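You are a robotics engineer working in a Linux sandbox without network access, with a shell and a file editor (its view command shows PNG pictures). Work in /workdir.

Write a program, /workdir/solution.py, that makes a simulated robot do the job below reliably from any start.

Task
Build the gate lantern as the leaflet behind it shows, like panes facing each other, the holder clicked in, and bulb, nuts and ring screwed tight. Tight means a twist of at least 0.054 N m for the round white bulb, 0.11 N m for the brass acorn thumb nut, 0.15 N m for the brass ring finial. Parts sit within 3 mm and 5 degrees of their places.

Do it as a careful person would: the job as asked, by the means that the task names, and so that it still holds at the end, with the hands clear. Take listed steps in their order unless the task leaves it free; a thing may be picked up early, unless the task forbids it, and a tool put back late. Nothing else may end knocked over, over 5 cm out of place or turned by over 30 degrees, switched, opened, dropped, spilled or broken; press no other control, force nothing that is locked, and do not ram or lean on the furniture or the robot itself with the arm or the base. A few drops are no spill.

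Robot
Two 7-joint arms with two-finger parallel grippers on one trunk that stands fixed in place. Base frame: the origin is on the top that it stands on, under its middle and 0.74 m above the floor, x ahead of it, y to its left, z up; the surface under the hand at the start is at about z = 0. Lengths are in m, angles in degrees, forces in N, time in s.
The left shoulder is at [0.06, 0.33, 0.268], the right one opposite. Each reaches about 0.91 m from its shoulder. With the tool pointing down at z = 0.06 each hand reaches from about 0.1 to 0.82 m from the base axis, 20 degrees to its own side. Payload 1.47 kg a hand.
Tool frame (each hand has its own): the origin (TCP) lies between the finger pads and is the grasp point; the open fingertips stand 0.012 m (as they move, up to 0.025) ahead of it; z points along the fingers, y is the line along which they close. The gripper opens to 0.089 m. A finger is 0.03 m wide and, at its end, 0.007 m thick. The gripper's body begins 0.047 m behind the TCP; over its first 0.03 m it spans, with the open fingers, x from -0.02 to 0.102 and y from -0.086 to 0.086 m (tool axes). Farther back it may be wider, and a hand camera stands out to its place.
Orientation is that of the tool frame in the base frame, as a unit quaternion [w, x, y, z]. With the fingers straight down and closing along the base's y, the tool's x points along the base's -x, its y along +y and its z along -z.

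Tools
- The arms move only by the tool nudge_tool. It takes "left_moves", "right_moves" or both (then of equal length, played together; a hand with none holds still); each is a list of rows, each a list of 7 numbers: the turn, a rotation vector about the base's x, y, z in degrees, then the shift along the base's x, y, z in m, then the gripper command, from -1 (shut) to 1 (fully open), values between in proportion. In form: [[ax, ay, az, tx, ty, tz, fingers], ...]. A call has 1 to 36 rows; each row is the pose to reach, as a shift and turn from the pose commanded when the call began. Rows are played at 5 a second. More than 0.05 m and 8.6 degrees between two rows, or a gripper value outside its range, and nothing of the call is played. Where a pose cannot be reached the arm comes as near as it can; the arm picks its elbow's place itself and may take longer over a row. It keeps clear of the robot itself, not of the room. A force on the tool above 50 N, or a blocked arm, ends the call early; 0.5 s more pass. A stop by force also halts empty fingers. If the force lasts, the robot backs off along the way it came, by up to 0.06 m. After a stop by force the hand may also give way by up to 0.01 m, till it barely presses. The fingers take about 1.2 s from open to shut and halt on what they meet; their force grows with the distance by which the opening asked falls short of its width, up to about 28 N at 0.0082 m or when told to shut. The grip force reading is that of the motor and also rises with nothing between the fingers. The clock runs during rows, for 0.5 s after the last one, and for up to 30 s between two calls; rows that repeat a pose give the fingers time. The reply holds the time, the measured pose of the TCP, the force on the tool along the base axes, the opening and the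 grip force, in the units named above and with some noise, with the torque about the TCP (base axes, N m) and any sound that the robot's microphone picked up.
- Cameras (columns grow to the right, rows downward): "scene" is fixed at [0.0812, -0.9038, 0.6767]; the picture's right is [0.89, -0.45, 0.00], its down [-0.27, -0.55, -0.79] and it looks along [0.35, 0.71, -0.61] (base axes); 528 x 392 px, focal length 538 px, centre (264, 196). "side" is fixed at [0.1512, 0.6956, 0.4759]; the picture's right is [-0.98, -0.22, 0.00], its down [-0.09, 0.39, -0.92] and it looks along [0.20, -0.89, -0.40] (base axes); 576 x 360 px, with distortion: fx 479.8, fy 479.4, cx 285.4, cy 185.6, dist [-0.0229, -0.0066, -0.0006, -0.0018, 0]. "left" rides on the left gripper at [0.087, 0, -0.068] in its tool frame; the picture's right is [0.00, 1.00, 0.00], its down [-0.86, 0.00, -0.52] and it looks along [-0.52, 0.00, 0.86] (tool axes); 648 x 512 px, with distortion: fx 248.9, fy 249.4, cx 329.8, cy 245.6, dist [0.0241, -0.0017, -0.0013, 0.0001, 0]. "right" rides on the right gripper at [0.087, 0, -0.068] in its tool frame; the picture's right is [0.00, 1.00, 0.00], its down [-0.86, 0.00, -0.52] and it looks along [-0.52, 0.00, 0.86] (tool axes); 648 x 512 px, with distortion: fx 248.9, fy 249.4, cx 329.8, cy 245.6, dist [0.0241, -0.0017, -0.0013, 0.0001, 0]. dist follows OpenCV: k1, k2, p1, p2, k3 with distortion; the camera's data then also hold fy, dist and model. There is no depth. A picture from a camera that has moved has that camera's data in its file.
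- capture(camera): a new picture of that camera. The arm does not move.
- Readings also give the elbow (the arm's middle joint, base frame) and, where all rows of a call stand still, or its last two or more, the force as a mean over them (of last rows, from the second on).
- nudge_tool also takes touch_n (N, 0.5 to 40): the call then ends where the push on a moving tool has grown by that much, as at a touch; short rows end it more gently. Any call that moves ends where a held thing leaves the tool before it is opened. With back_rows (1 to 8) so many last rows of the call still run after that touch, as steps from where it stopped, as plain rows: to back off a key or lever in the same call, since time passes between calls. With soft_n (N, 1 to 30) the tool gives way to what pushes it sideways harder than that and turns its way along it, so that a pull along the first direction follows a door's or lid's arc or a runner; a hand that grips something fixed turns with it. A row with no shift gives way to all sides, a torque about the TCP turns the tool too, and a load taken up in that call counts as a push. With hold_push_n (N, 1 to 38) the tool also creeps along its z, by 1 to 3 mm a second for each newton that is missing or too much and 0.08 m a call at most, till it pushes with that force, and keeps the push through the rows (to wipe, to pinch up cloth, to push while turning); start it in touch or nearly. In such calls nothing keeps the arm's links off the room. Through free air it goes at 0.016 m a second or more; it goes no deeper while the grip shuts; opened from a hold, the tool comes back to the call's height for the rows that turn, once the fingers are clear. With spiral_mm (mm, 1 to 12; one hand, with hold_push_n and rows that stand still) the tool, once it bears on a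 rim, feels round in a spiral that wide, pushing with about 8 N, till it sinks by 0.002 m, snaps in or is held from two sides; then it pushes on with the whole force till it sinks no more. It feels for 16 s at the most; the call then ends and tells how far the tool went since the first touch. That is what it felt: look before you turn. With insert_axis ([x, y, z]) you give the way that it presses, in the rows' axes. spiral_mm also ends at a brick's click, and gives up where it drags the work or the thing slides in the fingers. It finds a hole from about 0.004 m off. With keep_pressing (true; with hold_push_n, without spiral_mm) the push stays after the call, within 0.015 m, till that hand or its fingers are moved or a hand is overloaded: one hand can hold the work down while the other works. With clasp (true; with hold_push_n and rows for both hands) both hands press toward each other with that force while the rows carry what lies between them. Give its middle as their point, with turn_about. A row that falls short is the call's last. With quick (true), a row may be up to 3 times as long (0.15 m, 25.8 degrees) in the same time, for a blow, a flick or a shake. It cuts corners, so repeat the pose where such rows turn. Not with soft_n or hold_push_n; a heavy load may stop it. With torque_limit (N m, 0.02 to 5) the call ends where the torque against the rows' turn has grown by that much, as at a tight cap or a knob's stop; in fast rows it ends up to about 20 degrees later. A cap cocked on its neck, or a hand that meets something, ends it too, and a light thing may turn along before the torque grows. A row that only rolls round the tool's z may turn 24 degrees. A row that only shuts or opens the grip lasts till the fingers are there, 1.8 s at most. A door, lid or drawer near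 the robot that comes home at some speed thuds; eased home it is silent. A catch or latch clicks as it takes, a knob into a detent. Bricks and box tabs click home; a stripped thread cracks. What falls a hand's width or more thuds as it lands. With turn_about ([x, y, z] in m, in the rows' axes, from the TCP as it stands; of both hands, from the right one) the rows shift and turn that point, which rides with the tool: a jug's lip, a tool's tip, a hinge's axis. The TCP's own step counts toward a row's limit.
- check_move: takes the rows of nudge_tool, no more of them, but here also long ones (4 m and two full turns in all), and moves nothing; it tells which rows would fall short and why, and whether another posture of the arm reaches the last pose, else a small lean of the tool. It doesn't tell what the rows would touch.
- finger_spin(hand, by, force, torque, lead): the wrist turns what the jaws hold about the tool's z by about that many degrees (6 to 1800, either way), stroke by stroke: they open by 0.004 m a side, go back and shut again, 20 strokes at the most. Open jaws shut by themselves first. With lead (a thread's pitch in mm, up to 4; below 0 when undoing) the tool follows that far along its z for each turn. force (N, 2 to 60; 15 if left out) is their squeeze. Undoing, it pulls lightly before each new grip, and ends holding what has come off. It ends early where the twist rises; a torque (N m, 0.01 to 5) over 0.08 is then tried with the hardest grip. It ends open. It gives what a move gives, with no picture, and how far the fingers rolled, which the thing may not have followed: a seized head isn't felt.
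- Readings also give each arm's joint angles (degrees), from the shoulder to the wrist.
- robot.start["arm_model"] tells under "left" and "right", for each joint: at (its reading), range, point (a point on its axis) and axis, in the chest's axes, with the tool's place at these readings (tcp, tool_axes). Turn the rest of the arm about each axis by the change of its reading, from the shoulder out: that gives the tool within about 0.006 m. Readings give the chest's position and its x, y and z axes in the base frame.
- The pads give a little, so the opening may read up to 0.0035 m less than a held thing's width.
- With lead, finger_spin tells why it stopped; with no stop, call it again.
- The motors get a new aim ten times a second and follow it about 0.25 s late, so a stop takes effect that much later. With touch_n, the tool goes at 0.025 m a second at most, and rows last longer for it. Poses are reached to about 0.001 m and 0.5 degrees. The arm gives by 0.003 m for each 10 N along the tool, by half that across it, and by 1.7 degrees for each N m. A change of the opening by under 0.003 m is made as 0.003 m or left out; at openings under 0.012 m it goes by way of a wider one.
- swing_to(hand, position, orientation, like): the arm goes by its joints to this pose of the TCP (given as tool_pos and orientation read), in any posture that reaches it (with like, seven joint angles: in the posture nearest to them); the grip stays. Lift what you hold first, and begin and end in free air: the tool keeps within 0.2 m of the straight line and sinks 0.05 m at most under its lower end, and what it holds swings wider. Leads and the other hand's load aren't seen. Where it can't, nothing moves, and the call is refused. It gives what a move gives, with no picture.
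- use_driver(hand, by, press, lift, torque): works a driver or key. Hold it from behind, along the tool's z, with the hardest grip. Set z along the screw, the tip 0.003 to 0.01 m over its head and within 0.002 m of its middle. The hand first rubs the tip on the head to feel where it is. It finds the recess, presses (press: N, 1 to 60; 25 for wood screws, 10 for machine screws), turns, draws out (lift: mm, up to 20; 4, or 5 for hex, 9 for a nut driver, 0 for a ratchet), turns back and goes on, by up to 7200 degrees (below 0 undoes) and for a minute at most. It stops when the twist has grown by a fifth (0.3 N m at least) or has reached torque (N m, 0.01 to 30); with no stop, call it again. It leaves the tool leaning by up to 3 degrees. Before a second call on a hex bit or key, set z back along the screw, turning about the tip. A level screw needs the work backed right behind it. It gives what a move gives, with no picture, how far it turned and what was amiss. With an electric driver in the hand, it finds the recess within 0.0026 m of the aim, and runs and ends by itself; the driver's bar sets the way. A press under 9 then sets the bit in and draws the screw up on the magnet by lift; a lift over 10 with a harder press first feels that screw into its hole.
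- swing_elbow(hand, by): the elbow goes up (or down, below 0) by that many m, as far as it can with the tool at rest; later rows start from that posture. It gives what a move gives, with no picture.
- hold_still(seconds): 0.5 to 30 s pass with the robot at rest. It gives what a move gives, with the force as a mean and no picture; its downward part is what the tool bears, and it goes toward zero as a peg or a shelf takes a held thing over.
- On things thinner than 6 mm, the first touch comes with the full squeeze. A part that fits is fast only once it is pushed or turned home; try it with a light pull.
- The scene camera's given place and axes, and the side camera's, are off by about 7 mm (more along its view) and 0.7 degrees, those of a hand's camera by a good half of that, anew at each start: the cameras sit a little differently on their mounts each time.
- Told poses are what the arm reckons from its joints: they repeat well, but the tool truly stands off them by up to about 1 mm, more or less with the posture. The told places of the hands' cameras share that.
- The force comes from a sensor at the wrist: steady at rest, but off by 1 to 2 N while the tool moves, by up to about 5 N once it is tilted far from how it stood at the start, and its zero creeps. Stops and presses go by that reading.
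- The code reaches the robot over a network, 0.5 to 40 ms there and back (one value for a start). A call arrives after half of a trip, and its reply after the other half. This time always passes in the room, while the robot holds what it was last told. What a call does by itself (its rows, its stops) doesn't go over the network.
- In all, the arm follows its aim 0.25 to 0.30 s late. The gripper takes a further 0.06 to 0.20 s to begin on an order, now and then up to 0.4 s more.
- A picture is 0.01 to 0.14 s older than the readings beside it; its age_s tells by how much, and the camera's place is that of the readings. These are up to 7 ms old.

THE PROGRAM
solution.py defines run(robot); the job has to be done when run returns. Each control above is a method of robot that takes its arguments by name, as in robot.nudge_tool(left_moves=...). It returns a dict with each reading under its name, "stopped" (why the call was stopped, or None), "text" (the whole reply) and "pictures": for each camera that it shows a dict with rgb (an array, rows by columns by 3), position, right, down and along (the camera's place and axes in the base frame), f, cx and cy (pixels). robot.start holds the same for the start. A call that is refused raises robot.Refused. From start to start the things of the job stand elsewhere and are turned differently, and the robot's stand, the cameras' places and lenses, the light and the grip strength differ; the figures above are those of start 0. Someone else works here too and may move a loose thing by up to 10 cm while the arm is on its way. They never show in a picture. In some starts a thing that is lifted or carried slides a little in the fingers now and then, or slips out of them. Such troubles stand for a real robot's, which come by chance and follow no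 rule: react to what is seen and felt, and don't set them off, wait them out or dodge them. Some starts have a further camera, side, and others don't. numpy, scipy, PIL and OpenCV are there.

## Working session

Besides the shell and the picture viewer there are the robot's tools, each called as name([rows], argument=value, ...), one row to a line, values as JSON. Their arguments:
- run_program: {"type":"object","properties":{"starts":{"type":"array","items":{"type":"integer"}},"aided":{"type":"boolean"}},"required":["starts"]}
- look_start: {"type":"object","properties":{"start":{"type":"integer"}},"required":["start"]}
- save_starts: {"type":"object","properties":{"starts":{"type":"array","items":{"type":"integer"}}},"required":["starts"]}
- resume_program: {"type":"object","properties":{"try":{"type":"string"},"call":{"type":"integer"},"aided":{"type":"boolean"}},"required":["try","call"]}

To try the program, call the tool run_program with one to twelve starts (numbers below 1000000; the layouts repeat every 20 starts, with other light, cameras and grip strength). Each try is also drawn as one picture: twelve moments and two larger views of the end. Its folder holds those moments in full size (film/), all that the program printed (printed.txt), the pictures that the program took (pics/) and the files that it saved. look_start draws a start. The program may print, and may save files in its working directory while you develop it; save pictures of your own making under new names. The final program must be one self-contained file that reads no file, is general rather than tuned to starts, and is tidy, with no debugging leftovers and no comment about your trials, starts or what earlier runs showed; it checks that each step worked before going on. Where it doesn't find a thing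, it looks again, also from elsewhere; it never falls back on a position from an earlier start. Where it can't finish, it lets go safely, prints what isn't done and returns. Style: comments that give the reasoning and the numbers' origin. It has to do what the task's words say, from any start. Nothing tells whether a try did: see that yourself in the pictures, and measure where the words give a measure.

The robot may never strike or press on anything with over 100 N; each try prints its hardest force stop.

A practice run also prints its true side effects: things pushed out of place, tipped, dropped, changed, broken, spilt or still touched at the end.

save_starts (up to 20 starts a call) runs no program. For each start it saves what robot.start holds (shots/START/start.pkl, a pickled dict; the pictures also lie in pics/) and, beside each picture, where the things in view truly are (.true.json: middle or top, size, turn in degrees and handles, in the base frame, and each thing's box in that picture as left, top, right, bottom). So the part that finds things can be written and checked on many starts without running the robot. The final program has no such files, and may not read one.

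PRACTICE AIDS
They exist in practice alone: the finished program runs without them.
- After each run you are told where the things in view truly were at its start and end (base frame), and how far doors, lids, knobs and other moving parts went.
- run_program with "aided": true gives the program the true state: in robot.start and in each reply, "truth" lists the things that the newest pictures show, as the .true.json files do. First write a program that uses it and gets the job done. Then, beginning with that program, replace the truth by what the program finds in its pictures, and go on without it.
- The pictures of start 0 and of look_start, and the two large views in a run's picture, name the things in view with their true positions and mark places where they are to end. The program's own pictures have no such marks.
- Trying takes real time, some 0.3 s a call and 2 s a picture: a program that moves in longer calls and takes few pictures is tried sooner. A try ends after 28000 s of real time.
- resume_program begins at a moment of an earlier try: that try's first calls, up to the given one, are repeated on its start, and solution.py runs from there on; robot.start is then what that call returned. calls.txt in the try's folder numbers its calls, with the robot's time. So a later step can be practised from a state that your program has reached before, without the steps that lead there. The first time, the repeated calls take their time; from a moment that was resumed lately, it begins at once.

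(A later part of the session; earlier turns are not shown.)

```bash
cd /workdir && cat src/50_hand.py src/60_site.py
```

```text
# ---------------------------------------------------------------- one arm

class Trouble(Exception):
    """A step went wrong in a way that a fresh look and another attempt may mend."""


EASY = (-25, -40, 0, 139, 0, 81, -28)      # joint angles of either arm at rest: elbow up, all far from their ends


class Hand:
    """Rows count from the commanded pose, which is never told, so it is kept here as aim.
    Poses are those that the hand camera's place implies: they scatter less than the tool's readings."""

    def __init__(self, robot, name, hands):
        self.robot, self.name, self.hands = robot, name, hands
        self.side = 1 if name == 'left' else -1
        self.shoulder = np.array(robot.start['arm_model'][name]['point'][0][:2]) + robot.start['chest position'][:2]
        self.mount, self.wood, self.bias = np.eye(4), None, np.zeros(3)
        self.read(robot.start)
        self.aim, self.command = self.T, WIDEST
        self.load = None

    def read(self, reply):
        w, x, y, z = reply[self.name + '_orientation']
        self.T = pose(reply[self.name + '_tool_pos'] + self.bias, Rotation.from_quat([x, y, z, w]).as_matrix())
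        self.force = np.array(reply[self.name + '_wrist_force'])
        self.moment = np.array(reply[self.name + '_moment'])
        self.opening = reply[self.name + '_opening']
        self.elbow = reply[self.name + '_elbow'][2]

    def call(self, tool, **arguments):
        try:
            self.reply = getattr(self.robot, tool)(**arguments)
        except self.robot.Refused as refusal:
            raise Trouble(f'{tool} was refused: {refusal}')
        for hand in self.hands:
            hand.read(self.reply)
        return self.reply

    @property
    def p(self):
        return self.T[:3, 3]

    def azimuth(self, p):
        return heading(p[:2] - self.shoulder)

    def roll(self, T):
        """The wrist's turn from the middle of its range, where the camera points away from the shoulder."""
        return wrap(lean_and_facing(T[:3, :3])[1] - self.azimuth(T[:3, 3]))

    def strain(self, T):
        """0 for an easy pose; over 1 near the end of the wrist's turn (150 degrees) or of the reach: the wrist gets
        0.69 m from the shoulder, and, with the elbow folded, within 0.15 m of it only at a height of 0.3 m.
        With the camera towards the trunk, it has to stay 35 mm farther out."""
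        wrist, roll = T[:3, 3] - 0.215 * T[:3, 2], self.roll(T)
        out, least = np.linalg.norm(wrist[:2] - self.shoulder), 0.21 + 0.035 * ramp(roll * self.side, 30, 90)
        return max((roll / 150) ** 4, (out / 0.69) ** 16, (least / (out + 0.62 * (wrist[2] - 0.215))) ** 12)

    def rows(self, poses):
        fingers = float(np.clip(2 * self.command / WIDEST - 1, -1, 1))
        return [[*map(float, rotvec(T[:3, :3] @ self.aim[:3, :3].T)), *map(float, T[:3, 3] - self.aim[:3, 3]), fingers]
                for T in poses]

    def play(self, poses, **options):
        """Run through the poses; returns why that stopped early, or None."""
        for k in range(0, len(poses), 36):
            part = poses[k:k + 36]
            reply = self.call('nudge_tool', **{self.name + '_moves': self.rows(part)}, **options)
            self.aim = self.T if reply['stopped'] else part[-1]
            self.check_load()
            if reply['stopped']:
                return reply['stopped']
        return None

    def check_load(self):
        load = self.load
        if load and self.opening < max(load.grip.width - 4.5 * MM, 0.4 * load.grip.width):
            self.load = None
            raise Trouble(f'the {load.kind.name} slipped out of the fingers')

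    def line(self, start, goal, step=0.045):
        """Poses from start to goal; the wrist turns the way that keeps it inside its range."""
        (lean0, _), (lean1, _) = lean_and_facing(start[:3, :3]), lean_and_facing(goal[:3, :3])
        p0, p1, roll0, roll1 = start[:3, 3], goal[:3, 3], self.roll(start), self.roll(goal)
        if abs(wrap(roll1 - roll0)) < 30:
            roll1 = roll0 + wrap(roll1 - roll0)
        spin = roll1 - roll0 + wrap(self.azimuth(p1) - self.azimuth(p0))
        n = int(np.ceil(max(np.linalg.norm(p1 - p0) / step, (abs(spin) + np.linalg.norm(lean1 - lean0)) / 8, 1)))
        return [pose(p0 + s * (p1 - p0), turn(lean0 + s * (lean1 - lean0), 1) @ down(self.azimuth(p0) + roll0 + s * spin))
                for s in np.arange(1, n + 1) / n]

    def go(self, *goals, step=0.045):
        """Move through free air, and make sure that the hand got there. It lags, so corners are given twice.
        A long way is broken by halts at which the elbow is seen to."""
        poses = []
        for goal in goals:
            poses += poses[-1:] + self.line(poses[-1] if poses else self.aim, goal, step)
        for k, part in enumerate(np.array_split(poses, len(poses) // 13 + 1)):
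            if k:
                self.lift_elbow()
            stop = self.play(part)
            if stop:
                break
        if stop or np.linalg.norm(self.p - goals[-1][:3, 3]) > 4 * MM or apart(self.T, goals[-1]) > 2:
            self.aim = self.T
            raise Trouble(f'the {self.name} hand did not get to {goals[-1][:3, 3].round(3)}: {stop}')

    def unwind(self, T):
        """Go to a pose by the joints, into the easy posture. On the way the tool may dip by 50 mm."""
        x, y, z, w = Rotation.from_matrix(T[:3, :3]).as_quat().tolist()
        self.call('swing_to', hand=self.name, position=T[:3, 3].tolist(), orientation=[w, x, y, z], like=list(EASY))
        self.aim = self.T
        self.check_load()

    def feel(self, *legs, touch=4.0):
        """Move by legs of (goal, step for each row) till something is touched; True if so."""
        poses = []
        for goal, step in legs:
            poses += self.line(poses[-1] if poses else self.aim, goal, step)
        return self.play(poses, touch_n=touch) is not None

    def press(self, line, most=30):
        """Push down along the vertical through a pose, some 3 N more at each step, till a catch is heard.
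        The arm's give also carries the tool sideways and tips it, so each step takes that back."""
        zero, clicked = self.force[2], False
        for _ in range(20):
            error = (line[:3, 3] - self.p) * [1, 1, 0]
            self.play([pose(self.aim[:3, 3] + error - 2 * MM * Z, line[:3, :3] @ self.T[:3, :3].T @ self.aim[:3, :3])])
            pushed_home, clicked = clicked, clicked or 'snap' in self.reply['text'] or 'click' in self.reply['text']
            if pushed_home or self.force[2] - zero > most:
                break
        self.play([raised(line, self.p[2] - line[2, 3])] * 2)
        return clicked

    def lift_elbow(self):
        """Left to itself the elbow sinks from its top height of 0.56 m, towards the trunk or the furniture behind."""
        if self.elbow < 0.47:
            self.call('swing_elbow', hand=self.name, by=0.56 - self.elbow)
            self.check_load()

    def wait(self, T):
        """Come to rest at this pose."""
        self.play([T] * 3)

    def fingers(self, opening):
        self.command = opening
        self.play([self.aim])

    def squeeze(self, width):
        """The fingers give their whole force when asked for 9 mm less than the width."""
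        self.fingers(width - 9 * MM if width > 22 * MM else 0)

    def look(self):
        view = View(self.robot.capture(camera=self.name)['pictures'][self.name], self.mount, self.opening)
        view.wood = self.wood
        self.bias = self.bias + view.tool[:3, 3] - self.p
        self.aim = self.T = view.tool
        return view


# ---------------------------------------------------------------- what stands where

class Seat:
    """A part's place on the base (mm). At entry above it the part first meets its guide; at caught it is on it.
    window is how far off it may be there and still go on; centre names a part with play that it sits on."""

    def __init__(self, kind, x, y, z, entry, caught, yaw=0, window=(1, 1), centre=None):
        self.kind, self.T, self.centre = kind, pose(np.array([x, y, z]) * MM, turn(Z, yaw)), centre
        self.entry, self.caught, self.window = entry * MM, caught * MM, np.array(window) * MM


HOME = 2.2 * MM         # parts that are home are seen within 1 mm of their height; the task allows 3 mm
CORNERS = [(ROD, ROD), (ROD, -ROD), (-ROD, -ROD), (-ROD, ROD)]
FRAME_TOP = DECK + 95 + 6
# In the leaflet's order.
SEATS = [Seat(HOLDER, 0, 0, DECK, 14, 10.5),
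         Seat(REFLECTOR, 0, 0, DECK, 45, 8, window=(1.5, 1.5)),
         Seat(BULB, 0, 0, DECK + 27, 18, 11),
         *(Seat(POST, x, y, DECK, 110, 105) for x, y in CORNERS),
         *(Seat(AMBER, 0, y, DECK + 6, 89, 85, 90, (0.9, 0.55)) for y in (ROD, -ROD)),
         *(Seat(OPAL, x, 0, DECK + 6, 89, 85, 0, (0.9, 0.55)) for x in (ROD, -ROD)),
         Seat(FRAME, 0, 0, FRAME_TOP - 6, 15, 11),
         *(Seat(NUT, x, y, FRAME_TOP, 9, 7.9) for x, y in CORNERS),
         Seat(ROOF, 0, 0, FRAME_TOP - 6, 6.7, 3, window=(1.2, 1.2), centre=FRAME),
         Seat(DISC, 0, 0, FRAME_TOP + 46, 17, 12, centre=ROOF),
         Seat(RING, 0, 0, FRAME_TOP + 57.3, 7.5, 7, centre=ROOF)]


class Thread:
    """Pitch (mm) and turns; the twists (N m) that mean seated and tight; the degrees a row and those of the last turn."""

    def __init__(self, pitch, turns, seated, tight, pace, last):
        self.pitch, self.length = pitch * MM, turns * pitch * MM
        self.seated, self.tight, self.pace, self.last = seated, tight, pace, last


THREADS = {BULB: Thread(2.7, 3, 0.05, 0.054, 2, 4), NUT: Thread(0.8, 6, 0.07, 0.11, 3, 120), RING: Thread(0.8, 6, 0.08, 0.15, 1.5, 6)}

# Large and plain things come first: their footprints are then barred to the others.
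SEARCH_ORDER = (FRAME, ROOF, POST, DISC, AMBER, BULB, OPAL, HOLDER, REFLECTOR, RING, NUT)
# What carries a part at the start stays behind: a rack, two blocks, a peg.
CARRIERS = {AMBER: box(-9, 9, -32, 32, 0, 22), OPAL: box(-9, 9, -32, 32, 0, 22),
            POST: lathe([(2, 0), (2, 35), (0, 35)], 8), FRAME: box(-17, 17, 37, 56, -16, 0) + box(-17, 17, -56, -37, -16, 0),
            DISC: lathe([(3, -10), (3, 14), (0, 14)]) + lathe([(14, -10), (14, 0), (0, 0)])}


class Site:
    def __init__(self, survey, base_pose):
        self.filled, self.loose = {}, []
        self.board, self.half = survey.board()
        self.lantern = Thing(BASE, base_pose)
        # The leaflet leans back from 15 mm behind the board, 0.56 m for each m of height.
        z, y = np.meshgrid(np.arange(0, 0.27, 0.008), np.arange(-self.half[1], self.half[1], 0.008))
        self.fixtures = apply(self.board, np.c_[self.half[0] + 0.015 + 0.56 * z.ravel(), y.ravel(), z.ravel() - BOARD])
        self.grid = survey.grid
        self.plugs = survey.vote('vivid', 6 * MM) > 0.4

    def beyond_board(self, points):
        """How far each point lies outside the board's edges, across its depth and its length."""
        return np.abs(apply(inv(self.board), points)[..., :2]) - self.half

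    def on_leaflet(self, points):
        return apply(inv(self.board), points)[..., 0] > self.half[0] + 15 * MM

    def ground(self, near):
        """Points on what lies flat round a place: the bare top, the board, and leads' plugs, as high as the board."""
        close = np.abs(self.grid - near[:2]).max(2) < 55 * MM
        points = np.c_[self.grid[close], np.zeros(close.sum())]
        pins = ndimage.binary_dilation(self.plugs, iterations=4)       # bare metal, 8 mm long and 8 mm up
        points[:, 2] = np.where((self.beyond_board(points).max(1) < 1 * MM) | self.plugs[close], BOARD, pins[close] * 8 * MM)
        return points

    def obstacles(self, near, but=None):
        points = np.concatenate([self.fixtures, self.lantern.skin] + [t.skin for t in self.loose if t is not but])
        return points[np.linalg.norm(points[:, :2] - near[:2], axis=1) < 0.22]

    @property
    def top(self):
        return self.lantern.skin[:, 2].max()

    def wanted(self, kind):
        return sum(seat.kind is kind and seat not in self.filled for seat in SEATS)

    def find_lantern(self, survey):
        """The base is loose too. Its colour shows where it is and its turn but for quarter turns; the least is taken."""
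        kind, yaw = self.lantern.kind, heading(self.lantern.T[:3, 0])
        guesses = [self.lantern, *survey.guesses(kind, kind.rests, survey.footprint([]), 3)]
        poses = [pose(guess.T[:3, 3], turn(Z, yaw + wrap(heading(guess.T[:3, 0]) - yaw, 90))) for guess in guesses]
        seen = pick_out(refine(Thing(kind, T), best_views(survey.views, Thing(kind, T), 3), 8, range(-8, 9, 2)) for T in poses)
        if not seen:
            raise Trouble('the base is not in sight')
        self.lantern = seen[0]

    def on_guide(self, seat, views):
        """The best match for the seat's part anywhere on its guide, or on top of it."""
        kind, home, blockers = seat.kind, self.lantern.T @ self.place(seat), [self.lantern.mesh]
        yaws = np.arange(0, 180, 10) if kind is RING else (-8, -4, 0, 4, 8) if kind.period else (0,)
        heights = np.r_[np.arange(0, min(seat.entry, 20 * MM), 2 * MM), seat.entry - 1 * MM]
        tries = [raised(home, height) @ pose(R=turn(Z, yaw)) for height in heights for yaw in yaws]
        T = best_pose(kind.mesh, tries, patch(8, 1), views, blockers)
        T = fit(kind.mesh, T, views, T, (2, 2, 2, 2, 2, 4 if kind.period else 0.01), blockers, reaches=(3, 2, 1.5, 1.5))
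        thing = Thing(kind, T, likeness(kind.mesh, T, views, blockers=blockers)[0])
        print('  on guide', kind.name, ((T - home)[:3, 3] / MM).round(1), round(apart(T, home), 1), round(thing.merit, 2))
        return [thing] if thing.merit > LIKE else []

    def take_stock(self, survey, rivals=(), upset=None):
        """Find all parts that are not yet built in: on the board or over its edge, or on the bare top beside it.
        After trouble with one kind, that is sought afresh, also fallen over; the others are if they have moved."""
        flat = np.dstack([survey.grid, np.zeros(survey.grid.shape[:2])])
        leaflet, off_board = self.on_leaflet(flat), self.beyond_board(flat).max(-1)
        known = [refine(thing, best_views(survey.views, thing)) for thing in self.loose if thing.kind is not upset]
        self.loose = [thing for thing in known if thing.merit > 1.4 * LIKE]
        for kind in SEARCH_ORDER:
            count = self.wanted(kind) - sum(thing.kind is kind for thing in self.loose)
            if count <= 0:
                continue
            others, rests = [self.lantern] + self.loose, kind.rests + kind.falls * bool(upset)
            overhang = kind.height if upset or kind is RING else 0
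            matches = survey.find(kind, count, others, leaflet | (off_board > overhang), rests)
            matches += [thing for thing in rivals if thing.kind is kind]
            if len(pick_out(matches, count, 1.5 * LIKE if upset else LIKE)) < count:
                lower = sorted({(tilt, -BOARD / MM) for tilt, _ in rests})
                matches += survey.find(kind, count, others, leaflet | (off_board < 0), lower)
            self.loose += pick_out(matches, count)
        print('  stock', [(t.kind.name[:4], float(round(t.merit, 2)), *([] if t.upright else ['lying'])) for t in self.loose])

    def height_over(self, seat, thing):
        """How far up the seat's guide the thing is; infinite if it is not on it."""
        T = inv(self.lantern.T @ self.place(seat)) @ thing.T
        askew = max(angle_between(T[:3, 2], Z), 0 if thing.kind in THREADS or not thing.kind.period
                    else abs(wrap(heading(T[:3, 0]), thing.kind.period)))
        return T[2, 3] if np.linalg.norm(T[:2, 3]) < 2.6 * MM and askew < (8 if thing.kind in THREADS else 4) else np.inf

    def parts_for(self, seat):
        """First one that is on the lantern already, then well seen ones near the robot."""
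        things = [thing for thing in self.loose if thing.kind is seat.kind]
        if not things:
            raise Trouble(f'no {seat.kind.name} is in sight')
        return sorted(things, key=lambda thing: (np.linalg.norm((thing.T - self.lantern.T)[:2, 3]) > 0.08,
                                                 0.1 * thing.middle[0] - min(thing.merit, 0.5)))

    def note_carriers(self, survey):
        stands = pick_out(survey.find(STAND, 1, [self.lantern] + [t for t in self.loose if t.kind is not BULB]))
        carriers = [apply(pose(t.T[:3, 3], turn(Z, wrap(heading(t.T[:3, 0]), t.kind.period or 360))), CARRIERS[t.kind].skin())
                    for t in self.loose if t.kind in CARRIERS]
        self.fixtures = np.concatenate([self.fixtures, *(stand.skin for stand in stands), *carriers])

    def free_spots(self, size, near):
        """Places on the board for a thing of this radius, first near ones with room for the fingers.
        The gripper's body is wider, and needs 30 mm more from what is tall."""
        places = apply(self.board, patch(400, 10))
        places = places[self.beyond_board(places).max(1) < -size - 5 * MM]
        points = np.concatenate([self.fixtures, self.lantern.skin] + [t.skin for t in self.loose])
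        low, tall = (cKDTree(p[:, :2]).query(places[:, :2])[0] for p in (points, points[points[:, 2] > 0.06]))
        room = np.minimum(np.minimum(low, tall - 0.03), size + 0.035)
        return places[np.argsort(0.05 * np.linalg.norm(places - near, axis=1) - room)]

    def place(self, seat):
        """The seat's pose on the base, shifted with the part that it sits on."""
        return shifted(seat.T, sum((T[:3, 3] * [1, 1, 0] for other, T in self.filled.items() if other.kind is seat.centre), 0))

    def fill(self, seat, T):
        """Add the part to the lantern's model, level and home, but shifted and turned as in this pose on the base."""
        self.filled[seat] = T = pose([*T[:2, 3], seat.T[2, 3]], turn(Z, heading(T[:3, 0])))
        self.lantern = Thing(self.lantern.kind.joined(seat.kind, T), self.lantern.T)
```

```bash
cd /workdir && sed -n 1,300p src/70_builder.py
```

```text
# ---------------------------------------------------------------- the work

STROKE = 145       # the wrist turns this far to either side while screwing; its joint ends at 175 degrees
# Where the left hand looks from (x, y, facing); the right one mirrors it. Attempts at a step take them in turn.
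ROUNDS = (((0.4, 0.4, 0), (0.3, 0.28, -90), (0.4, 0.22, 0), (0.45, 0.12, -90), (0.4, 0.02, 0)),
          ((0.42, 0.5, -30), (0.3, 0.36, 0), (0.44, 0.26, -60), (0.3, 0.16, -10), (0.22, 0.06, -70), (0.46, 0, -30)))


class Load:
    """A part in a hand: its pose in the tool's frame, and the pose in which it can be put back.
    Once it is on its guide, it is safer let go of than pulled off."""

    def __init__(self, kind, grip, home):
        self.kind, self.grip, self.T, self.home = kind, grip, inv(grip.tool), home
        self.stood = home is not None and Thing(kind, home).upright
        self.on_guide = False


class Builder:
    def __init__(self, robot):
        self.hands = []
        self.hands += [Hand(robot, name, self.hands) for name in ('right', 'left')]
        self.site, self.misses, self.attempt = None, [], 0

    def other(self, hand):
        return self.hands[hand is self.hands[0]]

    # ---- getting about

    def level(self, hand, *poses):
        """The tool's height at which the hand and its load, turned as in these poses, pass over everything."""
        top = self.site.top if self.site else BOARD + ROD_TOP * MM
        points = gripper_points(0.03)
        if hand.load:
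            points = np.r_[points, apply(hand.load.T, hand.load.kind.skin)]
        return top + max(-(points @ T[2, :3]).min() for T in poses) + 25 * MM

    def above(self, hand, T, level):
        """The pose at that height over T. Empty fingers leave and come along their own length."""
        rise = max(level - T[2, 3], 0)
        return backed(T, -rise / T[2, 2]) if T[2, 2] < -0.8 and not hand.load else raised(T, rise)

    def travel(self, hand, goal):
        """Up, over everything on the board, and down."""
        level = self.level(hand, hand.aim, goal)
        hand.go(*[self.above(hand, T, level) for T in (hand.aim, goal) if T[2, 3] < level - 2 * MM], goal)
        hand.lift_elbow()

    def park(self, hand):
        rest, level = pose([0.3, 0.47 * hand.side, 0.34], down(0)), self.level(hand, hand.aim) + 0.05
        if np.linalg.norm(hand.p - rest[:3, 3]) > 0.02:
            if hand.p[2] < level:
                hand.go(self.above(hand, hand.aim, level))
            try:
                hand.unwind(rest)
            except Trouble:
                self.travel(hand, rest)

    # ---- looking

    def overview(self, hand):
        """Pictures of this hand's half of the work top; the camera looks down and back under the hand."""
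        for each in self.hands:
            self.park(each)
        hand.command, views = WIDEST, []
        for x, y, facing in ROUNDS[self.attempt % 2]:
            self.travel(hand, pose([x, y * hand.side, 0.26], down(facing * hand.side)))
            views.append(hand.look())
        return views

    def look_round(self, hand, lantern):
        """Pictures of the lantern from four sides."""
        self.park(self.other(hand))
        centre, views = np.r_[lantern.T[:2, 3], lantern.skin[:, 2].max() + 0.05], []
        for roll in (-135, -45, 45, 135):
            self.travel(hand, pose(centre, down(hand.azimuth(centre) + roll)))
            views.append(hand.look())
        return views

    def get_bearings(self):
        """Look over the work top, find the base, learn from it how the cameras sit, then find the parts."""
        views = {hand: self.overview(hand) for hand in self.hands}
        for hand, own in views.items():
            hand.wood = wood_colour(own)
            for view in own:
                view.wood = hand.wood
        # Till the cameras' mounts are known, outlines fit less well.
        base = next(iter(pick_out(Survey(sum(views.values(), [])).find(BASE), least=LIKE / 2)), None)
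        if not base:
            raise Trouble('the base is not in sight')
        for hand, own in reversed(views.items()):
            own += self.look_round(hand, base)
            hand.mount, error = calibrate(own[-4:], base)
            print(hand.name, 'mount', (hand.mount[:3, 3] / MM).round(2), rotvec(hand.mount[:3, :3]).round(2), error, base.merit)
            for view in own:
                view.remount(hand.mount)
            base = refine(base, own[-4:], 10)
            if base.merit < LIKE:
                raise Trouble('the pictures of the base disagree')
        views = sum(views.values(), [])
        self.site = Site(Survey(views), pose(base.T[:3, 3], turn(Z, wrap(heading(base.T[:3, 0]), 90))))
        survey = Survey(views, self.site.on_leaflet)
        self.site.take_stock(survey)
        self.site.note_carriers(survey)

    def sight_lantern(self, view, blockers=()):
        """The base is loose, and each arm errs in its own way: so it is found anew in the picture at hand."""
        lantern = self.site.lantern
        T = pose([*lantern.T[:2, 3], BOARD], turn(Z, heading(lantern.T[:3, 0])))
        T = best_pose(lantern.kind.mesh, [T], patch(3, 0.75), [view], blockers)
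        T = fit(lantern.kind.mesh, T, [view], raised(T, 0.06), (2, 2, 0.4, 0.06, 0.06, 1.5), blockers, reaches=(3, 2, 1.5, 1.5))
        merit = likeness(lantern.kind.mesh, T, [view], blockers=blockers)[0]
        print('  lantern', (T[:3, 3] / MM).round(2), rotvec(T[:3, :3]).round(2), round(merit, 2))
        if merit < LIKE:
            raise Trouble('the base is not where it was')
        lantern.T = T

    def sight_load(self, hand, view):
        """Between the pads a part can slide; and unless it stood when taken, it may be pitched about their line. One picture
        tells little along its line of sight, so a slide is looked for only along the fingers, and must fit clearly better."""
        load, pads = hand.load, view.tool @ pose(Z * 0.015)
        mesh, spread = load.kind.mesh, (1, 0.3, 0.4, 0.3, 0.7, 0.5 if load.kind.period else 0.01)
        slides = np.outer(np.arange(-4, 13) * MM, pads[:3, 2])
        if load.stood:      # it cannot be deeper in the fingers; what looks so is a shift along the pads
            slides[:4] = np.outer(np.arange(-4, 0) * 0.8 * MM, pads[:3, 0])
        pitches = np.arange(1) if load.stood else np.arange(-12, 13, 2)
        turned = [moved(view.tool @ load.T, np.r_[0, 0, 0, 0, pitch, 0], pads) for pitch in pitches]
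        scores = np.array([likeness(mesh, T, [view], slides, held_in=view) for T in turned]) - 0.004 * np.abs(pitches)[:, None]
        i, j = np.unravel_index(scores.argmax(), scores.shape)
        fits = [fit(mesh, T, [view], pads, spread, held_in=view) for T in (view.tool @ load.T, shifted(turned[i], slides[j]))]
        merits = [likeness(mesh, T, [view], held_in=view)[0] for T in fits]
        T = fits[int(merits[1] > merits[0] + 0.05)]
        change = inv(view.tool) @ T @ inv(load.T)
        print('  load', ((inv(view.tool) @ T - load.T)[:3, 3] / MM).round(2), rotvec(change[:3, :3]).round(2), np.round(merits, 2), pitches[i], j - 4)
        load.T = inv(view.tool) @ T

    # ---- taking a part

    def options(self, thing, grips):
        """Hands and grips, first those with the most room round the fingers and the easiest pose. The hand on the
        part's side of the lantern has the first choice, and a hand that is already in place keeps to its plan."""
        around, ground = self.site.obstacles(thing.middle, but=thing), self.site.ground(thing.middle)
        own = self.hands[int(thing.middle[1] > self.site.lantern.T[1, 3])]
        options = []
        for grip in grips:
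            tool = thing.T @ grip.tool
            below = min(clearance(tool, grip, ground), 3 * MM)
            room = below and min(clearance(tool, grip, around), ROOMY)
            for hand in self.hands:
                if min(below, room) > 0.4 * MM and hand.strain(tool) < 1:
                    ready = np.linalg.norm(hand.p - tool[:3, 3]) < 0.1 and apart(hand.T, tool) < 6
                    ease = 3 * (hand is own) + 1.5 * ready - 4 * hand.strain(tool) - 3 * self.missed(tool)
                    options.append((room + 1.5 * below + grip.merit + ease * MM, hand, grip))
                    grip.note = round(room / MM, 1), round(below / MM, 1), round(hand.strain(tool), 2)
        return [option[1:] for option in sorted(options, key=lambda option: -option[0])]

    def choose(self, thing):
        """The best hand and grip, or None. A fallen post or pane may be taken by either end."""
        kind, option = thing.kind, None
        if thing.upright:
            option = next(iter(self.options(thing, fitting_grips(kind, (0, -8, 8, -16, 16, -24, 24)))), None)
        elif kind is NUT:
            option = next(iter(self.options(thing, righting_grips(thing))), None)
        else:
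            for end in [thing.T] + [thing.reversed] * (kind in (POST, *PANES)):
                thing.T = end
                option = next((o for o in self.options(thing, passing_grips(thing)) if any(taking_over(kind, o[1]))), None)
                if option:
                    break
        option = option or next(iter(self.options(thing, makeshift_grips(thing))), None)
        if option: hand, grip = option; print('  grip', hand.name, *grip.note, 'makeshift' * grip.makeshift, round(hand.roll(thing.T @ grip.tool)), round((grip.opening - grip.width) / MM), (grip.tool[:3, 3] / MM).round(1), (thing.T @ grip.tool)[:3, 2].round(2), grip.tool[:3, 0].round(2))
        return option

    @contextmanager
    def trying(self, tool):
        """A grasp that ends in trouble stays on the list of misses."""
        self.misses.append(tool)
        yield
        self.misses.pop()

    def missed(self, tool):
        """How often a grasp like this one has come to nothing."""
        return sum(np.linalg.norm(T[:3, 3] - tool[:3, 3]) < 4 * MM and apart(T, tool) < 10 for T in self.misses)

    def close_in(self, thing):
        """Hover over the part and find it anew from there; returns the hand and grip, planned on that picture."""
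        kind, looked = thing.kind, []
        for _ in range(4):
            hand, grip = self.choose(thing) or (None, None)
            if not grip:
                raise Trouble(f'there is no way to take hold of the {kind.name}')
            hover = backed(thing.T @ grip.tool, grip.reach(kind) + 12 * MM)
            if hand in looked and apart(hand.T, hover) < 20 and np.linalg.norm(hand.p - hover[:3, 3]) < 25 * MM:
                return hand, grip
            self.park(self.other(hand))
            wider = Grip(grip.tool, grip.opening, min(0.02, max(0.06 - grip.opening, 0)))      # for a free view
            roomy = clearance(hover, wider, self.site.obstacles(thing.middle, but=thing)) > 4 * MM
            hand.command = wider.opening if roomy else grip.opening
            with self.trying(thing.T @ grip.tool):
                self.travel(hand, hover)
            yaws = (-4, -2, 0, 2, 4) if kind.period or not thing.upright else (0,)
            seen = refine(thing, [hand.look()], 5, yaws, [self.site.lantern.mesh])
            print('  seen', ((seen.T - thing.T)[:3, 3] / MM).round(1), rotvec(seen.T[:3, :3] @ thing.T[:3, :3].T).round(1), round(seen.merit, 2))
            if seen.merit < LIKE:
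                raise Trouble(f'the {kind.name} is not where it was')
            thing.T, looked = seen.T, [hand]
        raise Trouble(f'the pictures of the {kind.name} disagree')

    def take_hold(self, thing):
        hand, grip = self.close_in(thing)
        goal = thing.T @ grip.tool
        hover = backed(goal, grip.reach(thing.kind) + 10 * MM)
        hand.command = grip.opening
        with self.trying(goal):
            hand.go(hover, hover)
            if hand.feel((goal, 5 * MM)) or np.linalg.norm(hand.p - goal[:3, 3]) > 3 * MM:
                raise Trouble(f'the fingers did not get round the {thing.kind.name}')
            self.close_on(hand, Load(thing.kind, grip, thing.T))
        self.site.loose.remove(thing)
        return hand

    def close_on(self, hand, load, slack=1.5 * MM):
        hand.squeeze(load.grip.width)
        if not max(load.grip.width - 4 * MM, 1 * MM) < hand.opening < load.grip.width + slack:
            raise Trouble(f'the fingers did not close on the {load.kind.name}')
        hand.load = load

    def fetch(self, thing):
        """Returns the hand that holds the part the way that it is to be put in."""
        kind, bore_to_beat = thing.kind, WIDE_BORE
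        for _ in range(5):
            hand = self.take_hold(thing)
            hand.go(raised(hand.aim, 0.03), step=0.008)
            if hand.load.grip.makeshift:
                # What lies across the line from the shoulder can be taken either way round.
                roll, across = hand.roll(hand.T), hand.azimuth(hand.p) + 90 - heading(thing.T[:3, 2])
                yaw = 0 if thing.upright else wrap(roll + across, 180) - roll
                thing = self.set_down(hand, self.open_place(hand, moved(thing.T, np.r_[0, 0, 0, 0, 0, yaw], pose(thing.middle))))
            elif thing.upright:
                return hand
            elif kind is NUT:
                # Let go of 33 degrees off upright, it rights itself; it would topple from about 48.
                leaning = pose(hand.p, down(hand.azimuth(hand.p)) @ turn(Y, 90 - 33))
                thing = self.set_down(hand, self.open_place(hand, leaning @ hand.load.T))
                thing.T = pose([*thing.middle[:2], BOARD])
            else:
                grip, T, view = self.offer(hand)
                # A lying holder's ends differ only in their bores, which are best told apart face on.
                if kind is HOLDER: print('  mouth', mouth(view, T), bore_to_beat)
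                if kind is HOLDER and mouth(view, T) <= bore_to_beat:
                    bore_to_beat = mouth(view, T)
                    self.withdraw(self.other(hand))
                    thing = self.set_down(hand, self.open_place(hand, thing.T))
                    thing.T = thing.reversed
                    continue
                hand = self.take_over(hand, grip, T)
                if kind is not RING:
                    return hand
                # The finial can slide along the pads as it is passed on, and its short thread leaves no room
                # for doubt about its height. Taken anew from the board, it is where it is thought to be.
                thing = self.stand_up(hand)
        raise Trouble(f'the {kind.name} cannot be taken the right way')

    def open_place(self, hand, T):
        """A pose for the part in hand like T, as seen from the shoulder, but on a free spot of the board in easy reach."""
        load, thing = hand.load, Thing(hand.load.kind, T)
        lowest = np.r_[thing.middle[:2], thing.skin[:, 2].min()]
        for spot in self.site.free_spots(np.linalg.norm((thing.skin - lowest)[:, :2], axis=1).max(), lowest):
            place = pose(spot, turn(Z, hand.azimuth(spot) - hand.azimuth(lowest))) @ shifted(T, -lowest)
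            tool = place @ inv(load.T)
            if (hand.strain(tool) < 1 and hand.strain(pose(spot, down(hand.azimuth(spot)))) < 0.3
                    and clearance(tool, load.grip, self.site.obstacles(spot)) > ROOMY):
                return place
        raise Trouble(f'there is no room to put the {load.kind.name} down')

    def set_down(self, hand, T):
        """Down till the part rests on something, be that sooner than expected."""
        goal, thing = T @ inv(hand.load.T), Thing(hand.load.kind, T)
        self.travel(hand, self.above(hand, goal, self.level(hand, goal)))
        if not hand.feel((raised(goal, 15 * MM), 20 * MM), touch=6):
            hand.feel((raised(goal, -8 * MM), 1.5 * MM), touch=3)
        self.let_go(hand)
        self.site.loose.append(thing)
        return thing

    def stand_up(self, hand):
        """Stand the part in hand on a free spot, the tool straight down with its wrist in mid range."""
        yaw = heading((down(hand.azimuth(hand.p)) @ hand.load.T[:3, :3])[:, 0])
        return self.set_down(hand, self.open_place(hand, pose(hand.p, turn(Z, yaw))))

    def offer(self, giver):
        """The two tools meet in an upright V, each from its own side. Returns the other hand's grip, and the part's
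        pose as that hand sees it, with the picture."""
        taker, load = self.other(giver), giver.load
        kind = load.kind
        ways = load.grip.tool[:3, 2], -Z
        across, under = unit(ways[0] - ways[1]), unit(ways[0] + ways[1])
        R = np.array([-giver.side * Y, -Z, giver.side * X]).T @ np.array([across, under, np.cross(across, under)])
```

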